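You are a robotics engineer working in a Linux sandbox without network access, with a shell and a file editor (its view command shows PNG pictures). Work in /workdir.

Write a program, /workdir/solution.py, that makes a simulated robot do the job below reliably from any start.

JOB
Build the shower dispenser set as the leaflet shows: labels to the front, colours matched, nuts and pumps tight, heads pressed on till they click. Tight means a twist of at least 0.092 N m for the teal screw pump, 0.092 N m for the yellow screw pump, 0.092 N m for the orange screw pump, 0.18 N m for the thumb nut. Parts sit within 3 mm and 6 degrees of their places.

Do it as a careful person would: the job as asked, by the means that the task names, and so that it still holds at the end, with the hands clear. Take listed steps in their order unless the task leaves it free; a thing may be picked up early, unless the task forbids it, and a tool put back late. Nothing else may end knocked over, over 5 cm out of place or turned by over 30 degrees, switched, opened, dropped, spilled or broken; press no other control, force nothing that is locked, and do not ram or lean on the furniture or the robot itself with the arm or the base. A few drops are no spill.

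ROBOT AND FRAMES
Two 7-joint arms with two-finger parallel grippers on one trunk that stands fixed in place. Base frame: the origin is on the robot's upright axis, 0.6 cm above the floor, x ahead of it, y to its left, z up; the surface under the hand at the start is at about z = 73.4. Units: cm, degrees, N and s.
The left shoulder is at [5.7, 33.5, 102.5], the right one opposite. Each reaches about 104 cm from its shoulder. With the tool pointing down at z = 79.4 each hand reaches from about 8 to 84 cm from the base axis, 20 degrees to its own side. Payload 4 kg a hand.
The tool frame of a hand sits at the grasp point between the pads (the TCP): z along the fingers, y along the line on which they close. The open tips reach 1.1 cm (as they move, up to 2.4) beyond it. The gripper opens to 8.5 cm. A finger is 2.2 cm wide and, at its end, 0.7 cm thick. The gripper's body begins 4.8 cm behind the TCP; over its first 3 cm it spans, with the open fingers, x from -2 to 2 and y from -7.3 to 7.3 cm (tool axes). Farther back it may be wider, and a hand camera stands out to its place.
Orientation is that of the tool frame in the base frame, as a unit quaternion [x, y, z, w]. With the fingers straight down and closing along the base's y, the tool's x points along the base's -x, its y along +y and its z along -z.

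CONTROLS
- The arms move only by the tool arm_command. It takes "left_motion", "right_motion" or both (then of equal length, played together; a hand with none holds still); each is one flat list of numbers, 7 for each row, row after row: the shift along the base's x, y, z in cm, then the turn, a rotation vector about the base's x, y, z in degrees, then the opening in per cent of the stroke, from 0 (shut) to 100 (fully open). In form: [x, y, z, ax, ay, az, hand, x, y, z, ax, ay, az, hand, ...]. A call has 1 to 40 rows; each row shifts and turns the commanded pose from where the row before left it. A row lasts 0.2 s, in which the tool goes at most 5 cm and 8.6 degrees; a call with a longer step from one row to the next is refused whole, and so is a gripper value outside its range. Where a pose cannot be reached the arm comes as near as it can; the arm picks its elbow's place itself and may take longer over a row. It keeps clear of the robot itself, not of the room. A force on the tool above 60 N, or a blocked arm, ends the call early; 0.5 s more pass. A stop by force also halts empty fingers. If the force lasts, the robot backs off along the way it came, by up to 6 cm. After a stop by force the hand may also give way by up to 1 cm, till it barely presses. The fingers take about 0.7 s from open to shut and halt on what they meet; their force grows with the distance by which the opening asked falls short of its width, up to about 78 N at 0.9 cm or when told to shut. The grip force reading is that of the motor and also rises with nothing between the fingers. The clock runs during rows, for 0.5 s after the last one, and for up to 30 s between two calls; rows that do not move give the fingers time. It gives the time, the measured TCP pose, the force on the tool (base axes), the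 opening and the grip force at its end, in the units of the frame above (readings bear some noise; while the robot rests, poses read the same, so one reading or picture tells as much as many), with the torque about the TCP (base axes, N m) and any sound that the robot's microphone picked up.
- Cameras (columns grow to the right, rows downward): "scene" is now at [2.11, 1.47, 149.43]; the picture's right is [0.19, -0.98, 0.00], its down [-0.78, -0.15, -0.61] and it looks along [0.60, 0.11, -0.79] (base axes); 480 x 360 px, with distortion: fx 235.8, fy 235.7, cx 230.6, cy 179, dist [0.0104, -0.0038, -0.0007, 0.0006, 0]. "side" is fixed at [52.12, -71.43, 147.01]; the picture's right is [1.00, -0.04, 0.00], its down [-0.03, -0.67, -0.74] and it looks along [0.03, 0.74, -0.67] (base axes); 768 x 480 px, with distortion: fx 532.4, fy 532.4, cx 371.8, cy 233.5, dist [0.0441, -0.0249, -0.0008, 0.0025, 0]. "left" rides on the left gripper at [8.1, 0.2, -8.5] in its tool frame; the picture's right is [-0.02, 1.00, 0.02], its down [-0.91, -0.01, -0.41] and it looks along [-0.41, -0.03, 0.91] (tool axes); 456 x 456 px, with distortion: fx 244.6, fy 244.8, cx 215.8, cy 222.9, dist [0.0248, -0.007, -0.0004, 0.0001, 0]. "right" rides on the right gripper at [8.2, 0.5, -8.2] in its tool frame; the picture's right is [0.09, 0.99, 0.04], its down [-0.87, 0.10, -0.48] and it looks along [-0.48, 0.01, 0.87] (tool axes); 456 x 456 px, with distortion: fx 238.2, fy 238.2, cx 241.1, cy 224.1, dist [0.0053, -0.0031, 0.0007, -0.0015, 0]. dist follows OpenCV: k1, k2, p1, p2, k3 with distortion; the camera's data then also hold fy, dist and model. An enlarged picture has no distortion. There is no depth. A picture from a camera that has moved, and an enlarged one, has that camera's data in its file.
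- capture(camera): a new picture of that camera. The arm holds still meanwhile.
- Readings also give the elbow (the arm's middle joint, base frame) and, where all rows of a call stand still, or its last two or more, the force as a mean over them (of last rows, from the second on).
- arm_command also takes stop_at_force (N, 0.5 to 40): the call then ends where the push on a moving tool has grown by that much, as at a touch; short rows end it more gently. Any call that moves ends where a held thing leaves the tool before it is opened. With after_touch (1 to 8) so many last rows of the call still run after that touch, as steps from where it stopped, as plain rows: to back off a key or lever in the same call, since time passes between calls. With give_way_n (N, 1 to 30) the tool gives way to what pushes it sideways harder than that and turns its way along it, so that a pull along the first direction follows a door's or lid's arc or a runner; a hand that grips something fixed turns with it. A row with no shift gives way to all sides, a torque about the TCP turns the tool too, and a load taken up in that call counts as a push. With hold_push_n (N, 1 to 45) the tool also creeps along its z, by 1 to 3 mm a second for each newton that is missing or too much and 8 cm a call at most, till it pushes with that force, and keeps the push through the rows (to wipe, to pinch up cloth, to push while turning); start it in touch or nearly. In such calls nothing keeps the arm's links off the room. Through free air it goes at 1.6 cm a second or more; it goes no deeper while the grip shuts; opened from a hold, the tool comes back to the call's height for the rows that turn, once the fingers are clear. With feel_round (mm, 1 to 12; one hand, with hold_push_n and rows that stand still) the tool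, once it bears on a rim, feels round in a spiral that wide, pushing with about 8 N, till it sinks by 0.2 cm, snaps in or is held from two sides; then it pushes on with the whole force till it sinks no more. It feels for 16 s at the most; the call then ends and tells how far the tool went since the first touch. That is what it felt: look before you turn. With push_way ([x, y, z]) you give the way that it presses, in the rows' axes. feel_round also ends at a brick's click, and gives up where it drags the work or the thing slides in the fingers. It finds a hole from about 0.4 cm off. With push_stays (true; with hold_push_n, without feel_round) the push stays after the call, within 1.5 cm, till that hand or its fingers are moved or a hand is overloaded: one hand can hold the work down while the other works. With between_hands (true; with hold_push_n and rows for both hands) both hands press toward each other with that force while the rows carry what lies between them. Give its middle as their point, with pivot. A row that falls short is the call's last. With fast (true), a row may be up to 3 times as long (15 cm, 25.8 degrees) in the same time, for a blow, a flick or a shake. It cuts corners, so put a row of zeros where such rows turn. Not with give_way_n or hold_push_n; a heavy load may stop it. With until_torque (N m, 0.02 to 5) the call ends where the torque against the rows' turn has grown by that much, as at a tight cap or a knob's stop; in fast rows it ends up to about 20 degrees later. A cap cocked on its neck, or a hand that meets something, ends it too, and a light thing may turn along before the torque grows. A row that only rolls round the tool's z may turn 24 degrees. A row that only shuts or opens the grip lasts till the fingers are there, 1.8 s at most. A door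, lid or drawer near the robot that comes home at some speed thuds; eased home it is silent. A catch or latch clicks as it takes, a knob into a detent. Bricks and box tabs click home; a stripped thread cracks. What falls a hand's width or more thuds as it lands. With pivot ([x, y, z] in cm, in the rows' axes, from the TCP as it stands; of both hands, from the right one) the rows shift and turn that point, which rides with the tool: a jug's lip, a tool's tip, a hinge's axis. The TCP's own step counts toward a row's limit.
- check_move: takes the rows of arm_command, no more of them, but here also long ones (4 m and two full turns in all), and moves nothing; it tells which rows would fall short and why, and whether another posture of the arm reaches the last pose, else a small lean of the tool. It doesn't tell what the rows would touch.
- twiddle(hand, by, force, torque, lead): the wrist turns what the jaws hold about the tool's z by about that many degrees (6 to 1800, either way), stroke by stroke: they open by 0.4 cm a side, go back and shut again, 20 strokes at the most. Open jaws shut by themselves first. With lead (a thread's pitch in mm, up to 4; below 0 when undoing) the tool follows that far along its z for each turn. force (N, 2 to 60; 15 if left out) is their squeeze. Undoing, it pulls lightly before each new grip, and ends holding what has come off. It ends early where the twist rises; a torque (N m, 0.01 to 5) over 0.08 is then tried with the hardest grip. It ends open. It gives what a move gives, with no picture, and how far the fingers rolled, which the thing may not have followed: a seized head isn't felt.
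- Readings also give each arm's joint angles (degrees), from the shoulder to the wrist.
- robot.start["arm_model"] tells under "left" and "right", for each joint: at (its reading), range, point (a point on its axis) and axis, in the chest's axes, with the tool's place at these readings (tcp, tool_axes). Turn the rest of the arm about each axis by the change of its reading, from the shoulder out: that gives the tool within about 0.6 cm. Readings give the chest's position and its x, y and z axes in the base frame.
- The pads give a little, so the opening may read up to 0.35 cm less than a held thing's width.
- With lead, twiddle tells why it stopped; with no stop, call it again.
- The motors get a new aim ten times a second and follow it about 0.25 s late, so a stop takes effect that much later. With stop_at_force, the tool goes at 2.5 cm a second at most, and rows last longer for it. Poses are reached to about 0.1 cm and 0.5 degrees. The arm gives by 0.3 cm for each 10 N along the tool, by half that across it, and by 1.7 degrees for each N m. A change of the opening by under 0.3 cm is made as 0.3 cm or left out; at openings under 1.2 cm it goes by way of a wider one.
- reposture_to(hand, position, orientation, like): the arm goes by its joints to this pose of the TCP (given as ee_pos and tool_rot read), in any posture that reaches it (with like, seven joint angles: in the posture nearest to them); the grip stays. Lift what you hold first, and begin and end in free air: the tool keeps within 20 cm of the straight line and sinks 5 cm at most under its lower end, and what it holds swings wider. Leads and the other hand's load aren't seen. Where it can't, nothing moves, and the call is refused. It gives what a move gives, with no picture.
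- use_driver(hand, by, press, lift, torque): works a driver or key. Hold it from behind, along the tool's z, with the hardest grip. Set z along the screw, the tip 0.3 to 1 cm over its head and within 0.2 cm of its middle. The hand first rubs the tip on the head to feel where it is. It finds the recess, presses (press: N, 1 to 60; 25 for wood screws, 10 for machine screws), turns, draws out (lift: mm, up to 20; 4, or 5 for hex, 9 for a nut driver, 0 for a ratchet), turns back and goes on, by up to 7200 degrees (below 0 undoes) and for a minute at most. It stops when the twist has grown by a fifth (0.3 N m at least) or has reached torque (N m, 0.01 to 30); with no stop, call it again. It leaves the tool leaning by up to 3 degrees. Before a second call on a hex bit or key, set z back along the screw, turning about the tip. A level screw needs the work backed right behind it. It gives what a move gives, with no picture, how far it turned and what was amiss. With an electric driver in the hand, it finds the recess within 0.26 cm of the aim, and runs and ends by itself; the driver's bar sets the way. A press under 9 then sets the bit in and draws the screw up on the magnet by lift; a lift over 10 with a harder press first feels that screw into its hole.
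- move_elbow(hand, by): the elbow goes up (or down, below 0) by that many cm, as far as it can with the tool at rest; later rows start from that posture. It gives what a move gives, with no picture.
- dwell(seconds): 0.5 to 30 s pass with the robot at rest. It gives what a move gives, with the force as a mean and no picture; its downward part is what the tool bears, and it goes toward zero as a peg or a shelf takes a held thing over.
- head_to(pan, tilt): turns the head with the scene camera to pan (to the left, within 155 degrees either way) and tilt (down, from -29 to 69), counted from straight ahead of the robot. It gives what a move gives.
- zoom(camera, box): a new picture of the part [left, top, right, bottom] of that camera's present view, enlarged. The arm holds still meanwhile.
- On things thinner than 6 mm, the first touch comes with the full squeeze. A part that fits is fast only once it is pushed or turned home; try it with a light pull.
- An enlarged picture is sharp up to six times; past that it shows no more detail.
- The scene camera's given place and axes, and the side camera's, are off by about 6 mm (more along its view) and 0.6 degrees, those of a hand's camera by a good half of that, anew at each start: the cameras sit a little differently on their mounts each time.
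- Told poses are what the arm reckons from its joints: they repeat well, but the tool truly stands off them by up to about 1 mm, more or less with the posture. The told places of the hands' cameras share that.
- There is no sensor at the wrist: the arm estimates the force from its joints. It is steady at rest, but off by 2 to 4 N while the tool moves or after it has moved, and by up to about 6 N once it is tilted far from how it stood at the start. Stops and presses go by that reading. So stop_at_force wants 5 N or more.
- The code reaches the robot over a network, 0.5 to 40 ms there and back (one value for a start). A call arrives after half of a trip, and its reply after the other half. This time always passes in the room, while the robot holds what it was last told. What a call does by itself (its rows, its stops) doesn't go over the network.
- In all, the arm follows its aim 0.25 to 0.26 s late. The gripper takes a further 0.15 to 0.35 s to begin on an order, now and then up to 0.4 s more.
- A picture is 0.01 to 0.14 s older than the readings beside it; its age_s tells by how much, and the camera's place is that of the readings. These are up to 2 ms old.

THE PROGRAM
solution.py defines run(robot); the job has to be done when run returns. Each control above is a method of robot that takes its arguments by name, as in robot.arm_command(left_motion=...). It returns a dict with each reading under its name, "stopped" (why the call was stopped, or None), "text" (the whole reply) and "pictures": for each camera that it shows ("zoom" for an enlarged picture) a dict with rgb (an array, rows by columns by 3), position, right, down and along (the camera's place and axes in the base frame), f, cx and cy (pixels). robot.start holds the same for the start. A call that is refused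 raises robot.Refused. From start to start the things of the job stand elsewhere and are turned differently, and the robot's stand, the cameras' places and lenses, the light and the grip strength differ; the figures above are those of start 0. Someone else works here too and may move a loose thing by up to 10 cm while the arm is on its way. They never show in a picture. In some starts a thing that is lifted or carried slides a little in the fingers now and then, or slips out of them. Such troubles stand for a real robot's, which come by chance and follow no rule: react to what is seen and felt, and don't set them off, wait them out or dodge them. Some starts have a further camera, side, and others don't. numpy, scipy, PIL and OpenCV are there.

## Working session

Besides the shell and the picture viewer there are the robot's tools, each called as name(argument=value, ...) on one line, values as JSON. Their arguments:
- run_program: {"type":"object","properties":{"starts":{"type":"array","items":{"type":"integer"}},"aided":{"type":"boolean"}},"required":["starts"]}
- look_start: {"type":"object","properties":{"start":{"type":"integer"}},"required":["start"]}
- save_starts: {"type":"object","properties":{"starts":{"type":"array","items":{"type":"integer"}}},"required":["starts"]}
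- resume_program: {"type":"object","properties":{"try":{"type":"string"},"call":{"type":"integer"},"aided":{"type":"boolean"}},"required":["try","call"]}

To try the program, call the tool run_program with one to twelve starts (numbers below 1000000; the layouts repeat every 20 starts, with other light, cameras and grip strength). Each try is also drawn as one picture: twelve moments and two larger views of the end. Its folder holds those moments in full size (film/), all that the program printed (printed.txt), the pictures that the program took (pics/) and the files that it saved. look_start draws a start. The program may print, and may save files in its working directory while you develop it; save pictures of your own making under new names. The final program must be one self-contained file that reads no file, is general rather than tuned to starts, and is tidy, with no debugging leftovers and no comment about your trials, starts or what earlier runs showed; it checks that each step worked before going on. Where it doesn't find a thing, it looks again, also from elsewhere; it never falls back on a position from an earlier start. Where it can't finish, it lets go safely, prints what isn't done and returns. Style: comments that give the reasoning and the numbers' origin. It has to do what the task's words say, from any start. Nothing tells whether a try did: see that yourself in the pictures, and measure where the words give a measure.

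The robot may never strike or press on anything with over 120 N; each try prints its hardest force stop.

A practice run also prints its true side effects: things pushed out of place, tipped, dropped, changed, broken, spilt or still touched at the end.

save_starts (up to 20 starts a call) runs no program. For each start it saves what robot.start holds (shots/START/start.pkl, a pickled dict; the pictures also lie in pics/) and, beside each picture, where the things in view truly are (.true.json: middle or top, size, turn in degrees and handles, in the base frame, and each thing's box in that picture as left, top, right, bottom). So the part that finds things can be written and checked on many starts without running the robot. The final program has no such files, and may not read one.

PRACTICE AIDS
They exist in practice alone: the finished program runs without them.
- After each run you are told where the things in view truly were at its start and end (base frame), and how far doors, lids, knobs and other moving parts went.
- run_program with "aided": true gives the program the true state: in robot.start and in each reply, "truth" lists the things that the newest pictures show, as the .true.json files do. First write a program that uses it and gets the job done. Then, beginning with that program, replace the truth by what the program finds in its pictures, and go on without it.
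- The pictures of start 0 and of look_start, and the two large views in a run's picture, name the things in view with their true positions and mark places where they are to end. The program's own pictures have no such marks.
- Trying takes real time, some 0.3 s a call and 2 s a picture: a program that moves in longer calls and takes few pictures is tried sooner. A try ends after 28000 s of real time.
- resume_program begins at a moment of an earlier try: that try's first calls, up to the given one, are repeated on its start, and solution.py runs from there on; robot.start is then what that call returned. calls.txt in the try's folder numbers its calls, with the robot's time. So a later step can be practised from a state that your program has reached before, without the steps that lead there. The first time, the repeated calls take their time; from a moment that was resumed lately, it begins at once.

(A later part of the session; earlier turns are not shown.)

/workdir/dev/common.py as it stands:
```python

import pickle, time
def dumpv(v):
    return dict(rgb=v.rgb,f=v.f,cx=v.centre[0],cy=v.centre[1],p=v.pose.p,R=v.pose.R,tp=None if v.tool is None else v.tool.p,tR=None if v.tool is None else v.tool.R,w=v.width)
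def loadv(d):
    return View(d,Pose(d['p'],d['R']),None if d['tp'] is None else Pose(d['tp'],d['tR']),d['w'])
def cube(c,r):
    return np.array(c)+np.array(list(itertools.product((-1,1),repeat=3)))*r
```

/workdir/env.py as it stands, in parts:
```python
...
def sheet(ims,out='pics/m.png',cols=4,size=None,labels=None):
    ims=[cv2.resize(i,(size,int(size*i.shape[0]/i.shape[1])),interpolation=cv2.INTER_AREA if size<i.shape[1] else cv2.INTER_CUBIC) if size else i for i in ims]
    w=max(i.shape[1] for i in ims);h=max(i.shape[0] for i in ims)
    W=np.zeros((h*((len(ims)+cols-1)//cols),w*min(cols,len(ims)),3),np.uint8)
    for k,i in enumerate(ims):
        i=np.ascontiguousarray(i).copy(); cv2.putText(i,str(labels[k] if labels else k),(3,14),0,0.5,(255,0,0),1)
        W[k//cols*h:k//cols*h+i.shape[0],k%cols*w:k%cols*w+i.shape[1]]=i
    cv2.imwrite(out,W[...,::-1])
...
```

run_program(starts=[268,261,262,263,264,265,266,267,269,273,274,275])

```text
start 268: the program ran to its end; ended at 1730 s after 1092 calls; force stops 0; side effects: none; picture: runs/063_start268/film.png
truly, at the start (base frame, cm): dispenser stand middle [50.5, 12.8, 80.7], turned 16.0 degrees; shampoo refill flask middle [50.4, 32.1, 80.3], turned -121.0 degrees; conditioner refill flask middle [62.7, 41.1, 80.3], turned 14.0 degrees; shower gel refill flask middle [62.5, 26.8, 80.3], turned -34.0 degrees; lock bar middle [38.5, 37.2, 76.6], turned 78.0 degrees; drip dish middle [31.2, 2.3, 75.7], turned -99.0 degrees; bamboo drip grid middle [29.0, 21.4, 75.7], turned -93.0 degrees; thumb nut middle [40.5, -13.5, 75.6], turned -49.0 degrees; thumb nut middle [41.2, -1.3, 75.6], turned -61.0 degrees; teal screw pump middle [63.0, -20.4, 82.2], turned -123.0 degrees; yellow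 screw pump middle [59.6, -15.3, 82.2], turned -142.0 degrees; orange screw pump middle [56.3, -10.2, 82.2], turned 72.0 degrees; teal pump head middle [44.6, -22.2, 75.9], turned -74.0 degrees; yellow pump head middle [42.2, -7.6, 75.9], turned -62.0 degrees; orange pump head middle [33.4, -13.9, 75.9], turned -76.0 degrees; pump rack middle [59.6, -15.3, 79.9], turned -57.0 degrees
truly, at the end (base frame, cm): dispenser stand middle [49.9, 12.0, 80.7], turned 5.0 degrees; shampoo refill flask middle [43.6, 14.2, 81.3], turned 5.0 degrees; conditioner refill flask middle [49.6, 14.8, 81.3], turned 5.0 degrees; shower gel refill flask middle [55.8, 15.3, 81.3], turned 6.0 degrees; lock bar middle [49.7, 14.7, 85.0], turned -175.0 degrees; drip dish middle [50.2, 9.1, 76.6], turned 5.0 degrees; bamboo drip grid middle [50.1, 9.1, 77.0], turned -175.0 degrees; thumb nut middle [60.5, 15.8, 85.9], turned 7.0 degrees; thumb nut middle [38.8, 13.7, 85.9], turned -78.0 degrees; teal screw pump middle [43.6, 14.2, 82.8], turned 78.0 degrees; yellow screw pump middle [49.6, 14.8, 82.8], turned 148.0 degrees; orange screw pump middle [55.8, 15.3, 82.8], turned 66.0 degrees; teal pump head middle [43.7, 13.1, 88.6], turned 5.0 degrees; yellow pump head middle [49.7, 13.7, 88.7], turned 5.0 degrees; orange pump head middle [55.9, 14.2, 88.6], turned 6.0 degrees; lock bar rest middle [38.1, 37.7, 75.7], turned -88.0 degrees
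teal flask: it slipped out of the fingers
The set is built.

start 261: the program ran to its end; ended at 1744 s after 1089 calls; force stops 0; side effects: none; picture: runs/063_start261/film.png
truly, at the start (base frame, cm): dispenser stand middle [49.0, 5.3, 79.3], turned 8.0 degrees; shampoo refill flask middle [30.9, 37.6, 78.9], turned -152.0 degrees; conditioner refill flask middle [28.2, 5.9, 78.9], turned 53.0 degrees; shower gel refill flask middle [70.7, 42.3, 78.9], turned 24.0 degrees; lock bar middle [40.4, 41.0, 74.3], turned -59.0 degrees; drip dish middle [41.2, 20.6, 73.9], turned -179.0 degrees; bamboo drip grid middle [31.0, -12.9, 73.9], turned 88.0 degrees; thumb nut middle [45.8, -15.7, 73.8], turned -103.0 degrees; thumb nut middle [38.3, -24.3, 73.8], turned 107.0 degrees; teal screw pump middle [59.2, -28.8, 80.9], turned -79.0 degrees; yellow screw pump middle [56.8, -22.8, 80.9], turned -179.0 degrees; orange screw pump middle [54.4, -16.7, 80.9], turned -104.0 degrees; teal pump head middle [48.0, -24.6, 74.2], turned -125.0 degrees; yellow pump head middle [39.7, -6.9, 74.2], turned -70.0 degrees; orange pump head middle [37.0, -15.9, 74.2], turned 52.0 degrees; pump rack middle [56.8, -22.8, 78.4], turned -68.0 degrees
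truly, at the end (base frame, cm): dispenser stand middle [49.0, 5.2, 79.3], turned 7.0 degrees; shampoo refill flask middle [42.1, 7.4, 79.9], turned 6.0 degrees; conditioner refill flask middle [48.7, 8.1, 79.9], turned 7.0 degrees; shower gel refill flask middle [55.1, 9.0, 79.9], turned 7.0 degrees; lock bar middle [48.7, 8.1, 84.0], turned 7.0 degrees; drip dish middle [49.4, 2.1, 74.9], turned -173.0 degrees; bamboo drip grid middle [49.3, 2.2, 75.4], turned -173.0 degrees; thumb nut middle [37.1, 6.7, 84.8], turned -78.0 degrees; thumb nut middle [60.2, 9.6, 84.8], turned 156.0 degrees; teal screw pump middle [42.1, 7.4, 81.5], turned -63.0 degrees; yellow screw pump middle [48.7, 8.1, 81.5], turned 47.0 degrees; orange screw pump middle [55.1, 9.0, 81.5], turned -28.0 degrees; teal pump head middle [42.3, 6.2, 87.8], turned 7.0 degrees; yellow pump head middle [48.8, 7.0, 87.8], turned 7.0 degrees; orange pump head middle [55.3, 7.8, 87.8], turned 7.0 degrees; lock bar rest middle [41.0, 41.0, 73.9], turned -95.0 degrees
yellow pump: the right arm fell short of its aim
The set is built.

start 262: the program ran to its end; ended at 2130 s after 1203 calls; force stops 0; side effects: none; picture: runs/063_start262/film.png
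truly, at the start (base frame, cm): dispenser stand middle [54.9, 2.4, 80.1], turned 82.0 degrees; shampoo refill flask middle [72.8, 27.1, 79.7], turned -34.0 degrees; conditioner refill flask middle [71.6, 43.1, 79.7], turned -1.0 degrees; shower gel refill flask middle [41.0, 42.8, 79.7], turned -102.0 degrees; lock bar middle [34.1, 21.9, 76.1], turned 86.0 degrees; drip dish middle [38.9, -3.2, 75.0], turned -104.0 degrees; bamboo drip grid middle [43.7, 25.0, 75.0], turned 108.0 degrees; thumb nut middle [37.0, -17.8, 74.9], turned -96.0 degrees; thumb nut middle [35.6, -26.0, 74.9], turned -122.0 degrees; teal screw pump middle [60.6, -20.1, 81.6], turned 39.0 degrees; yellow screw pump middle [65.2, -31.6, 81.6], turned 5.0 degrees; orange screw pump middle [62.9, -25.8, 81.6], turned 146.0 degrees; teal pump head middle [51.3, -32.6, 75.3], turned -56.0 degrees; yellow pump head middle [50.5, -15.6, 75.3], turned -42.0 degrees; orange pump head middle [51.0, -22.5, 75.3], turned -117.0 degrees; pump rack middle [62.9, -25.8, 79.3], turned -68.0 degrees
truly, at the end (base frame, cm): dispenser stand middle [54.8, 2.5, 80.1], turned 81.0 degrees; shampoo refill flask middle [51.1, -3.2, 80.7], turned 80.0 degrees; conditioner refill flask middle [52.1, 2.9, 80.7], turned 80.0 degrees; shower gel refill flask middle [53.1, 9.0, 80.7], turned 81.0 degrees; lock bar middle [52.1, 2.9, 84.5], turned 81.0 degrees; drip dish middle [57.8, 2.0, 76.0], turned -99.0 degrees; bamboo drip grid middle [57.7, 2.1, 76.4], turned 81.0 degrees; thumb nut middle [50.3, -8.0, 85.3], turned -52.0 degrees; thumb nut middle [53.8, 13.8, 85.3], turned -75.0 degrees; teal screw pump middle [51.1, -3.2, 82.2], turned -11.0 degrees; yellow screw pump middle [52.1, 2.9, 82.2], turned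 44.0 degrees; orange screw pump middle [53.1, 9.0, 82.2], turned 123.0 degrees; teal pump head middle [52.2, -3.4, 88.2], turned 81.0 degrees; yellow pump head middle [53.2, 2.7, 88.1], turned 81.0 degrees; orange pump head middle [54.2, 8.8, 88.2], turned 81.0 degrees
bamboo grid: it slipped out of the fingers
lock bar: it slipped out of the fingers
teal head: it slipped out of the fingers
teal head: it is no longer where it was
orange head: it slipped out of the fingers
orange head: it is no longer where it was
The set is built.

start 263: the program ran to its end; ended at 1873 s after 1137 calls; force stops 0; side effects: none; picture: runs/063_start263/film.png
truly, at the start (base frame, cm): dispenser stand middle [57.5, -5.4, 80.5], turned -64.0 degrees; shampoo refill flask middle [59.4, 19.7, 80.2], turned 67.0 degrees; conditioner refill flask middle [65.9, 17.5, 80.2], turned -103.0 degrees; shower gel refill flask middle [64.2, 33.7, 80.2], turned 73.0 degrees; lock bar middle [50.8, 23.1, 76.3], turned -94.0 degrees; drip dish middle [39.9, 15.4, 75.4], turned 112.0 degrees; bamboo drip grid middle [41.2, -8.3, 75.4], turned 71.0 degrees; thumb nut middle [37.9, -29.9, 75.3], turned -43.0 degrees; thumb nut middle [49.8, -23.6, 75.3], turned -108.0 degrees; teal screw pump middle [62.1, -36.9, 82.0], turned -172.0 degrees; yellow screw pump middle [60.4, -42.8, 82.0], turned 95.0 degrees; orange screw pump middle [63.9, -30.9, 82.0], turned -81.0 degrees; teal pump head middle [39.9, -39.7, 75.7], turned -167.0 degrees; yellow pump head middle [49.0, -42.9, 75.7], turned -38.0 degrees; orange pump head middle [44.8, -21.4, 75.7], turned 84.0 degrees; lock bar rest middle [50.8, 23.1, 75.4], turned -94.0 degrees
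truly, at the end (base frame, cm): dispenser stand middle [57.3, -5.3, 80.5], turned -65.0 degrees; shampoo refill flask middle [57.2, 1.5, 81.2], turned -65.0 degrees; conditioner refill flask middle [59.9, -4.1, 81.2], turned -65.0 degrees; shower gel refill flask middle [62.5, -9.7, 81.2], turned -65.0 degrees; lock bar middle [59.8, -4.1, 85.0], turned 115.0 degrees; drip dish middle [54.6, -6.6, 76.4], turned 115.0 degrees; bamboo drip grid middle [54.5, -6.6, 76.8], turned 115.0 degrees; thumb nut middle [64.6, -14.1, 85.8], turned 108.0 degrees; thumb nut middle [55.1, 5.9, 85.8], turned 28.0 degrees; teal screw pump middle [57.2, 1.5, 82.7], turned -49.0 degrees; yellow screw pump middle [59.9, -4.1, 82.7], turned 8.0 degrees; orange screw pump middle [62.5, -9.7, 82.7], turned -167.0 degrees; teal pump head middle [56.2, 1.1, 88.6], turned -65.0 degrees; yellow pump head middle [58.9, -4.6, 88.6], turned -64.0 degrees; orange pump head middle [61.5, -10.2, 88.6], turned -64.0 degrees; pump rack middle [62.1, -36.9, 79.7], turned -106.0 degrees
second thumb nut: it slipped out of the fingers
The set is built.

start 264: the program ran to its end; ended at 1478 s after 981 calls; force stops 0; side effects: none; picture: runs/063_start264/film.png
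truly, at the start (base frame, cm): dispenser stand middle [61.1, 13.1, 80.5], turned 163.0 degrees; shampoo refill flask middle [64.9, 52.9, 80.1], turned 68.0 degrees; conditioner refill flask middle [36.8, 36.2, 80.1], turned 17.0 degrees; shower gel refill flask middle [65.6, 33.9, 80.1], turned -56.0 degrees; lock bar middle [46.6, 44.5, 76.0], turned -76.0 degrees; drip dish middle [38.6, 19.3, 75.1], turned -93.0 degrees; bamboo drip grid middle [38.1, -0.6, 75.1], turned 84.0 degrees; thumb nut middle [43.1, -11.9, 75.0], turned -165.0 degrees; thumb nut middle [43.5, -22.1, 75.0], turned -60.0 degrees; teal screw pump middle [69.9, -17.2, 82.1], turned 172.0 degrees; yellow screw pump middle [70.9, -23.7, 82.1], turned 152.0 degrees; orange screw pump middle [69.0, -10.7, 82.1], turned -89.0 degrees; teal pump head middle [61.7, -25.1, 75.4], turned -134.0 degrees; yellow pump head middle [58.0, -7.5, 75.4], turned -114.0 degrees; orange pump head middle [61.0, -15.6, 75.4], turned -69.0 degrees; pump rack middle [69.9, -17.2, 79.6], turned -82.0 degrees
truly, at the end (base frame, cm): dispenser stand middle [61.1, 13.2, 80.5], turned 162.0 degrees; shampoo refill flask middle [66.4, 8.4, 81.2], turned 161.0 degrees; conditioner refill flask middle [60.2, 10.4, 81.2], turned 161.0 degrees; shower gel refill flask middle [53.9, 12.4, 81.2], turned 161.0 degrees; lock bar middle [60.3, 10.4, 85.2], turned -18.0 degrees; drip dish middle [62.1, 16.2, 76.1], turned -18.0 degrees; bamboo drip grid middle [62.1, 16.2, 76.6], turned 162.0 degrees; thumb nut middle [71.3, 6.8, 86.1], turned -126.0 degrees; thumb nut middle [49.0, 14.0, 86.1], turned 37.0 degrees; teal screw pump middle [66.4, 8.4, 82.8], turned -33.0 degrees; yellow screw pump middle [60.2, 10.4,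 82.8], turned -23.0 degrees; orange screw pump middle [53.9, 12.4, 82.8], turned -8.0 degrees; teal pump head middle [66.8, 9.5, 89.1], turned 163.0 degrees; yellow pump head middle [60.5, 11.5, 89.1], turned 162.0 degrees; orange pump head middle [54.3, 13.5, 89.1], turned 162.0 degrees; lock bar rest middle [46.4, 44.1, 75.1], turned -90.0 degrees
The set is built.

start 265: the program ran to its end; ended at 1569 s after 949 calls; force stops 0; side effects: none; picture: runs/063_start265/film.png
truly, at the start (base frame, cm): dispenser stand middle [59.3, 7.0, 79.9], turned 123.0 degrees; shampoo refill flask middle [69.8, 35.5, 79.6], turned 84.0 degrees; conditioner refill flask middle [84.6, 36.5, 79.6], turned -123.0 degrees; shower gel refill flask middle [49.4, 30.1, 79.6], turned -162.0 degrees; lock bar middle [58.2, 35.7, 75.9], turned 112.0 degrees; drip dish middle [40.9, 17.8, 75.0], turned -93.0 degrees; bamboo drip grid middle [40.4, -9.6, 75.0], turned -94.0 degrees; thumb nut middle [44.8, -14.8, 74.9], turned 62.0 degrees; thumb nut middle [43.8, -29.3, 74.9], turned 170.0 degrees; teal screw pump middle [70.6, -21.7, 81.4], turned 8.0 degrees; yellow screw pump middle [67.7, -27.0, 81.4], turned 61.0 degrees; orange screw pump middle [64.7, -32.3, 81.4], turned 71.0 degrees; teal pump head middle [51.4, -27.6, 75.2], turned -105.0 degrees; yellow pump head middle [51.0, -18.8, 75.2], turned -68.0 degrees; orange pump head middle [50.4, -23.3, 75.2], turned -56.0 degrees; lock bar rest middle [58.4, 35.9, 75.0], turned -82.0 degrees
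truly, at the end (base frame, cm): dispenser stand middle [59.1, 7.0, 79.9], turned 120.0 degrees; shampoo refill flask middle [59.8, 0.3, 80.5], turned 119.0 degrees; conditioner refill flask middle [56.8, 5.6, 80.5], turned 119.0 degrees; shower gel refill flask middle [53.8, 10.9, 80.5], turned 119.0 degrees; lock bar middle [56.8, 5.6, 84.3], turned 120.0 degrees; drip dish middle [61.7, 8.4, 75.9], turned -60.0 degrees; bamboo drip grid middle [61.6, 8.4, 76.3], turned -60.0 degrees; thumb nut middle [62.1, -3.8, 85.1], turned 170.0 degrees; thumb nut middle [51.4, 15.0, 85.1], turned -75.0 degrees; teal screw pump middle [59.8, 0.3, 82.0], turned -84.0 degrees; yellow screw pump middle [56.8, 5.6, 82.0], turned -121.0 degrees; orange screw pump middle [53.8, 10.9, 82.0], turned -111.0 degrees; teal pump head middle [60.7, 0.9, 87.9], turned 120.0 degrees; yellow pump head middle [57.7, 6.1, 87.9], turned 120.0 degrees; orange pump head middle [54.7, 11.4, 87.9], turned 120.0 degrees; lock bar rest middle [58.4, 35.9, 75.0], turned -82.0 degrees
The set is built.

start 266: the program ran to its end; ended at 1743 s after 1053 calls; force stops 0; side effects: none; picture: runs/063_start266/film.png
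truly, at the start (base frame, cm): dispenser stand middle [48.2, 9.2, 79.6], turned -91.0 degrees; shampoo refill flask middle [62.4, 47.1, 79.3], turned 63.0 degrees; conditioner refill flask middle [63.9, 13.9, 79.3], turned 169.0 degrees; shower gel refill flask middle [56.7, 28.7, 79.3], turned 43.0 degrees; lock bar middle [45.9, 45.8, 74.8], turned -63.0 degrees; drip dish middle [32.2, 24.7, 74.4], turned 70.0 degrees; bamboo drip grid middle [29.5, -6.5, 74.4], turned 76.0 degrees; thumb nut middle [37.5, -4.8, 74.3], turned -99.0 degrees; thumb nut middle [37.9, -15.4, 74.3], turned -92.0 degrees; teal screw pump middle [57.5, -24.3, 81.2], turned -46.0 degrees; yellow screw pump middle [58.6, -11.6, 81.2], turned -32.0 degrees; orange screw pump middle [58.1, -18.0, 81.2], turned 59.0 degrees; teal pump head middle [43.3, -29.0, 74.6], turned -140.0 degrees; yellow pump head middle [49.9, -9.9, 74.6], turned -109.0 degrees; orange pump head middle [47.6, -18.0, 74.6], turned -49.0 degrees; pump rack middle [58.1, -18.0, 78.8], turned -95.0 degrees
truly, at the end (base frame, cm): dispenser stand middle [48.3, 9.3, 79.6], turned -92.0 degrees; shampoo refill flask middle [51.4, 15.6, 80.3], turned -93.0 degrees; conditioner refill flask middle [51.2, 9.2, 80.3], turned -92.0 degrees; shower gel refill flask middle [50.9, 2.8, 80.3], turned -94.0 degrees; lock bar middle [51.2, 9.1, 84.2], turned -92.0 degrees; drip dish middle [45.2, 9.4, 75.4], turned -92.0 degrees; bamboo drip grid middle [45.3, 9.4, 75.8], turned 88.0 degrees; thumb nut middle [51.6, 20.5, 85.0], turned -107.0 degrees; thumb nut middle [50.7, -2.1, 85.0], turned -100.0 degrees; teal screw pump middle [51.4, 15.6, 81.8], turned -46.0 degrees; yellow screw pump middle [51.2, 9.2, 81.8], turned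 -122.0 degrees; orange screw pump middle [50.9, 2.8, 81.8], turned 87.0 degrees; teal pump head middle [50.2, 15.6, 87.9], turned -92.0 degrees; yellow pump head middle [50.0, 9.2, 87.9], turned -92.0 degrees; orange pump head middle [49.8, 2.9, 87.9], turned -92.0 degrees; lock bar rest middle [46.5, 45.7, 74.4], turned -95.0 degrees
yellow flask: it slipped out of the fingers
teal head: it slipped out of the fingers
The set is built.

start 267: the program ran to its end; ended at 2316 s after 1531 calls; force stops 0; side effects: none; picture: runs/063_start267/film.png
truly, at the start (base frame, cm): dispenser stand middle [65.5, 22.4, 79.3], turned -71.0 degrees; shampoo refill flask middle [68.6, 39.5, 79.0], turned 138.0 degrees; conditioner refill flask middle [43.7, -3.3, 79.0], turned -154.0 degrees; shower gel refill flask middle [68.8, 5.6, 79.0], turned -91.0 degrees; lock bar middle [39.7, 28.3, 75.4], turned 71.0 degrees; drip dish middle [58.5, -7.9, 74.4], turned 90.0 degrees; bamboo drip grid middle [49.0, 29.3, 74.4], turned -95.0 degrees; thumb nut middle [58.1, -38.7, 74.3], turned -44.0 degrees; thumb nut middle [43.5, -40.2, 74.3], turned -112.0 degrees; teal screw pump middle [72.4, -25.7, 80.8], turned -103.0 degrees; yellow screw pump middle [73.1, -19.8, 80.8], turned 52.0 degrees; orange screw pump middle [73.8, -13.8, 80.8], turned 10.0 degrees; teal pump head middle [60.3, -21.6, 74.6], turned -40.0 degrees; yellow pump head middle [38.7, -24.8, 74.6], turned 139.0 degrees; orange pump head middle [50.4, -21.9, 74.6], turned -71.0 degrees; lock bar rest middle [39.3, 28.2, 74.5], turned -92.0 degrees
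truly, at the end (base frame, cm): dispenser stand middle [66.1, 23.0, 79.3], turned -80.0 degrees; shampoo refill flask middle [67.8, 29.4, 79.9], turned -80.0 degrees; conditioner refill flask middle [68.8, 23.4, 79.9], turned -81.0 degrees; shower gel refill flask middle [69.8, 17.6, 79.9], turned -81.0 degrees; lock bar middle [68.8, 23.4, 83.6], turned 100.0 degrees; drip dish middle [63.3, 22.6, 75.3], turned 99.0 degrees; bamboo drip grid middle [63.4, 22.7, 75.7], turned -81.0 degrees; thumb nut middle [67.0, 34.0, 84.4], turned 3.0 degrees; thumb nut middle [70.6, 13.0, 84.4], turned -31.0 degrees; teal screw pump middle [67.8, 29.4, 81.4], turned 93.0 degrees; yellow screw pump middle [68.8, 23.4, 81.4], turned -111.0 degrees; orange screw pump middle [69.8, 17.6, 81.4], turned -154.0 degrees; teal pump head middle [66.8, 29.2, 87.1], turned -81.0 degrees; yellow pump head middle [67.8, 23.2, 87.1], turned -80.0 degrees; orange pump head middle [68.8, 17.4, 87.1], turned -81.0 degrees
first thumb nut: it is no longer where it was
The set is built.

start 269: the program ran to its end; ended at 1662 s after 1057 calls; force stops 0; side effects: none; picture: runs/063_start269/film.png
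truly, at the start (base frame, cm): dispenser stand middle [57.2, -4.6, 80.0], turned -93.0 degrees; shampoo refill flask middle [70.5, -5.8, 79.6], turned -135.0 degrees; conditioner refill flask middle [68.1, 10.4, 79.6], turned -158.0 degrees; shower gel refill flask middle [74.3, 29.0, 79.6], turned -1.0 degrees; lock bar middle [40.9, 7.2, 75.6], turned -107.0 degrees; drip dish middle [57.5, 21.0, 74.6], turned 110.0 degrees; bamboo drip grid middle [38.8, -15.4, 74.6], turned -169.0 degrees; thumb nut middle [51.9, -42.5, 74.5], turned 86.0 degrees; thumb nut middle [41.0, -26.5, 74.5], turned 164.0 degrees; teal screw pump middle [64.8, -30.8, 81.6], turned -124.0 degrees; yellow screw pump middle [60.1, -43.1, 81.6], turned 91.0 degrees; orange screw pump middle [62.5, -36.9, 81.6], turned 162.0 degrees; teal pump head middle [33.2, -42.3, 74.8], turned -2.0 degrees; yellow pump head middle [39.3, -35.2, 74.8], turned -147.0 degrees; orange pump head middle [53.1, -30.8, 74.8], turned -59.0 degrees; lock bar rest middle [40.6, 7.4, 74.6], turned -103.0 degrees
truly, at the end (base frame, cm): dispenser stand middle [57.2, -4.6, 80.0], turned -93.0 degrees; shampoo refill flask middle [60.5, 1.8, 80.6], turned -95.0 degrees; conditioner refill flask middle [60.1, -4.8, 80.6], turned -94.0 degrees; shower gel refill flask middle [59.8, -11.4, 80.6], turned -94.0 degrees; lock bar middle [60.2, -4.8, 84.7], turned -94.0 degrees; drip dish middle [54.0, -4.4, 75.6], turned 86.0 degrees; bamboo drip grid middle [54.1, -4.4, 76.0], turned 86.0 degrees; thumb nut middle [60.9, 7.0, 85.6], turned 61.0 degrees; thumb nut middle [59.5, -16.5, 85.6], turned 134.0 degrees; teal screw pump middle [60.5, 1.8, 82.2], turned 4.0 degrees; yellow screw pump middle [60.1, -4.8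, 82.2], turned -81.0 degrees; orange screw pump middle [59.8, -11.4, 82.2], turned 80.0 degrees; teal pump head middle [59.4, 1.9, 88.6], turned -93.0 degrees; yellow pump head middle [59.0, -4.7, 88.6], turned -93.0 degrees; orange pump head middle [58.6, -11.3, 88.6], turned -93.0 degrees; pump rack middle [62.5, -36.9, 79.1], turned -111.0 degrees
The set is built.

start 273: the program ran to its end; ended at 1774 s after 1161 calls; force stops 0; side effects: none; picture: runs/063_start273/film.png
truly, at the start (base frame, cm): dispenser stand middle [49.7, 5.4, 80.8], turned -101.0 degrees; shampoo refill flask middle [70.0, 38.4, 80.4], turned -96.0 degrees; conditioner refill flask middle [37.4, 17.7, 80.4], turned -69.0 degrees; shower gel refill flask middle [55.6, 36.6, 80.4], turned 16.0 degrees; lock bar middle [47.2, 39.9, 76.2], turned -72.0 degrees; drip dish middle [67.2, 5.3, 75.3], turned -108.0 degrees; bamboo drip grid middle [33.2, 0.3, 75.3], turned 71.0 degrees; thumb nut middle [29.5, -20.8, 75.2], turned -56.0 degrees; thumb nut middle [30.4, -30.0, 75.2], turned -112.0 degrees; teal screw pump middle [62.6, -29.5, 82.4], turned -141.0 degrees; yellow screw pump middle [61.1, -16.4, 82.4], turned -163.0 degrees; orange screw pump middle [61.8, -22.9, 82.4], turned -74.0 degrees; teal pump head middle [45.5, -19.1, 75.6], turned 119.0 degrees; yellow pump head middle [35.4, -33.3, 75.6], turned -132.0 degrees; orange pump head middle [41.0, -22.9, 75.6], turned -135.0 degrees; pump rack middle [61.8, -22.9, 79.9], turned -84.0 degrees
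truly, at the end (base frame, cm): dispenser stand middle [49.7, 5.5, 80.8], turned -101.0 degrees; shampoo refill flask middle [53.9, 11.4, 81.4], turned -102.0 degrees; conditioner refill flask middle [52.6, 5.0, 81.4], turned -102.0 degrees; shower gel refill flask middle [51.3, -1.6, 81.4], turned -102.0 degrees; lock bar middle [52.6, 5.0, 85.5], turned 79.0 degrees; drip dish middle [46.6, 6.1, 76.4], turned -101.0 degrees; bamboo drip grid middle [46.6, 6.2, 76.8], turned 78.0 degrees; thumb nut middle [55.0, 16.5, 86.4], turned -149.0 degrees; thumb nut middle [50.3, -6.7, 86.4], turned 35.0 degrees; teal screw pump middle [53.9, 11.4, 83.0], turned 133.0 degrees; yellow screw pump middle [52.6, 5.0, 83.0], turned -159.0 degrees; orange screw pump middle [51.3, -1.6, 83.0], turned 20.0 degrees; teal pump head middle [52.8, 11.7, 89.4], turned -102.0 degrees; yellow pump head middle [51.5, 5.2, 89.4], turned -102.0 degrees; orange pump head middle [50.2, -1.4, 89.4], turned -102.0 degrees; lock bar rest middle [47.2, 39.6, 75.3], turned -76.0 degrees
The set is built.

start 274: the program ran to its end; ended at 1724 s after 1128 calls; force stops 0; side effects: none; picture: runs/063_start274/film.png
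truly, at the start (base frame, cm): dispenser stand middle [46.8, 5.0, 80.2], turned -99.0 degrees; shampoo refill flask middle [69.8, 32.5, 79.9], turned 161.0 degrees; conditioner refill flask middle [60.2, 24.6, 79.9], turned 87.0 degrees; shower gel refill flask middle [59.5, 0.8, 79.9], turned -45.0 degrees; lock bar middle [48.8, 32.8, 75.7], turned -73.0 degrees; drip dish middle [36.1, 20.6, 74.8], turned -94.0 degrees; bamboo drip grid middle [28.3, -5.2, 74.8], turned 66.0 degrees; thumb nut middle [27.6, -22.1, 74.7], turned -98.0 degrees; thumb nut middle [35.3, -21.2, 74.7], turned -124.0 degrees; teal screw pump middle [55.9, -33.1, 81.8], turned 4.0 degrees; yellow screw pump middle [55.1, -20.0, 81.8], turned -100.0 degrees; orange screw pump middle [55.5, -26.6, 81.8], turned -137.0 degrees; teal pump head middle [34.6, -27.1, 75.1], turned -141.0 degrees; yellow pump head middle [43.8, -20.9, 75.1], turned -84.0 degrees; orange pump head middle [44.4, -13.9, 75.1], turned -88.0 degrees; pump rack middle [55.5, -26.6, 79.4], turned -87.0 degrees
truly, at the end (base frame, cm): dispenser stand middle [46.8, 5.0, 80.2], turned -99.0 degrees; shampoo refill flask middle [50.8, 10.9, 80.9], turned -99.0 degrees; conditioner refill flask middle [49.7, 4.5, 80.9], turned -100.0 degrees; shower gel refill flask middle [48.7, -2.0, 80.9], turned -99.0 degrees; lock bar middle [49.7, 4.4, 84.9], turned -99.0 degrees; drip dish middle [43.7, 5.5, 75.9], turned 81.0 degrees; bamboo drip grid middle [43.7, 5.6, 76.3], turned 81.0 degrees; thumb nut middle [47.9, -7.0, 85.8], turned -70.0 degrees; thumb nut middle [51.6, 16.1, 85.8], turned -74.0 degrees; teal screw pump middle [50.8, 10.9, 82.5], turned -91.0 degrees; yellow screw pump middle [49.7, 4.5, 82.5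], turned -106.0 degrees; orange screw pump middle [48.7, -2.0, 82.5], turned -82.0 degrees; teal pump head middle [49.7, 11.1, 88.8], turned -99.0 degrees; yellow pump head middle [48.6, 4.7, 88.8], turned -99.0 degrees; orange pump head middle [47.6, -1.8, 88.8], turned -99.0 degrees; lock bar rest middle [48.7, 32.6, 74.8], turned -74.0 degrees
The set is built.

start 275: the program ran to its end; ended at 1697 s after 1049 calls; force stops 0; side effects: none; picture: runs/063_start275/film.png
truly, at the start (base frame, cm): dispenser stand middle [52.5, 21.1, 78.8], turned -70.0 degrees; shampoo refill flask middle [56.4, 42.5, 78.5], turned 180.0 degrees; conditioner refill flask middle [63.6, 31.4, 78.5], turned 171.0 degrees; shower gel refill flask middle [73.9, 65.4, 78.5], turned 75.0 degrees; lock bar middle [42.4, 55.6, 74.7], turned 105.0 degrees; drip dish middle [33.1, 30.6, 73.8], turned -64.0 degrees; bamboo drip grid middle [38.2, 13.6, 73.8], turned -3.0 degrees; thumb nut middle [36.5, -8.3, 73.7], turned -58.0 degrees; thumb nut middle [45.3, -13.2, 73.7], turned -57.0 degrees; teal screw pump middle [65.6, -2.8, 80.3], turned -110.0 degrees; yellow screw pump middle [66.2, -9.0, 80.3], turned -42.0 degrees; orange screw pump middle [66.8, -15.1, 80.3], turned 116.0 degrees; teal pump head middle [40.4, -5.3, 74.0], turned 124.0 degrees; yellow pump head middle [39.9, 5.6, 74.0], turned -91.0 degrees; orange pump head middle [59.2, -12.6, 74.0], turned 84.0 degrees; pump rack middle [66.2, -9.0, 78.0], turned -84.0 degrees
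truly, at the end (base frame, cm): dispenser stand middle [52.5, 21.2, 78.8], turned -71.0 degrees; shampoo refill flask middle [53.1, 27.9, 79.5], turned -71.0 degrees; conditioner refill flask middle [55.2, 22.1, 79.5], turned -72.0 degrees; shower gel refill flask middle [57.2, 16.2, 79.5], turned -72.0 degrees; lock bar middle [55.1, 22.1, 83.3], turned 109.0 degrees; drip dish middle [49.7, 20.2, 74.7], turned -71.0 degrees; bamboo drip grid middle [49.8, 20.2, 75.1], turned -71.0 degrees; thumb nut middle [51.5, 32.5, 84.1], turned 134.0 degrees; thumb nut middle [58.8, 11.7, 84.1], turned 105.0 degrees; teal screw pump middle [53.1, 27.9, 81.0], turned -66.0 degrees; yellow screw pump middle [55.2, 22.1, 81.0], turned 62.0 degrees; orange screw pump middle [57.2, 16.2, 81.0], turned -142.0 degrees; teal pump head middle [52.0, 27.5, 86.9], turned -71.0 degrees; yellow pump head middle [54.1, 21.7, 86.9], turned -70.0 degrees; orange pump head middle [56.2, 15.9, 86.9], turned -71.0 degrees; lock bar rest middle [42.9, 55.3, 73.8], turned -82.0 degrees
The set is built.
```

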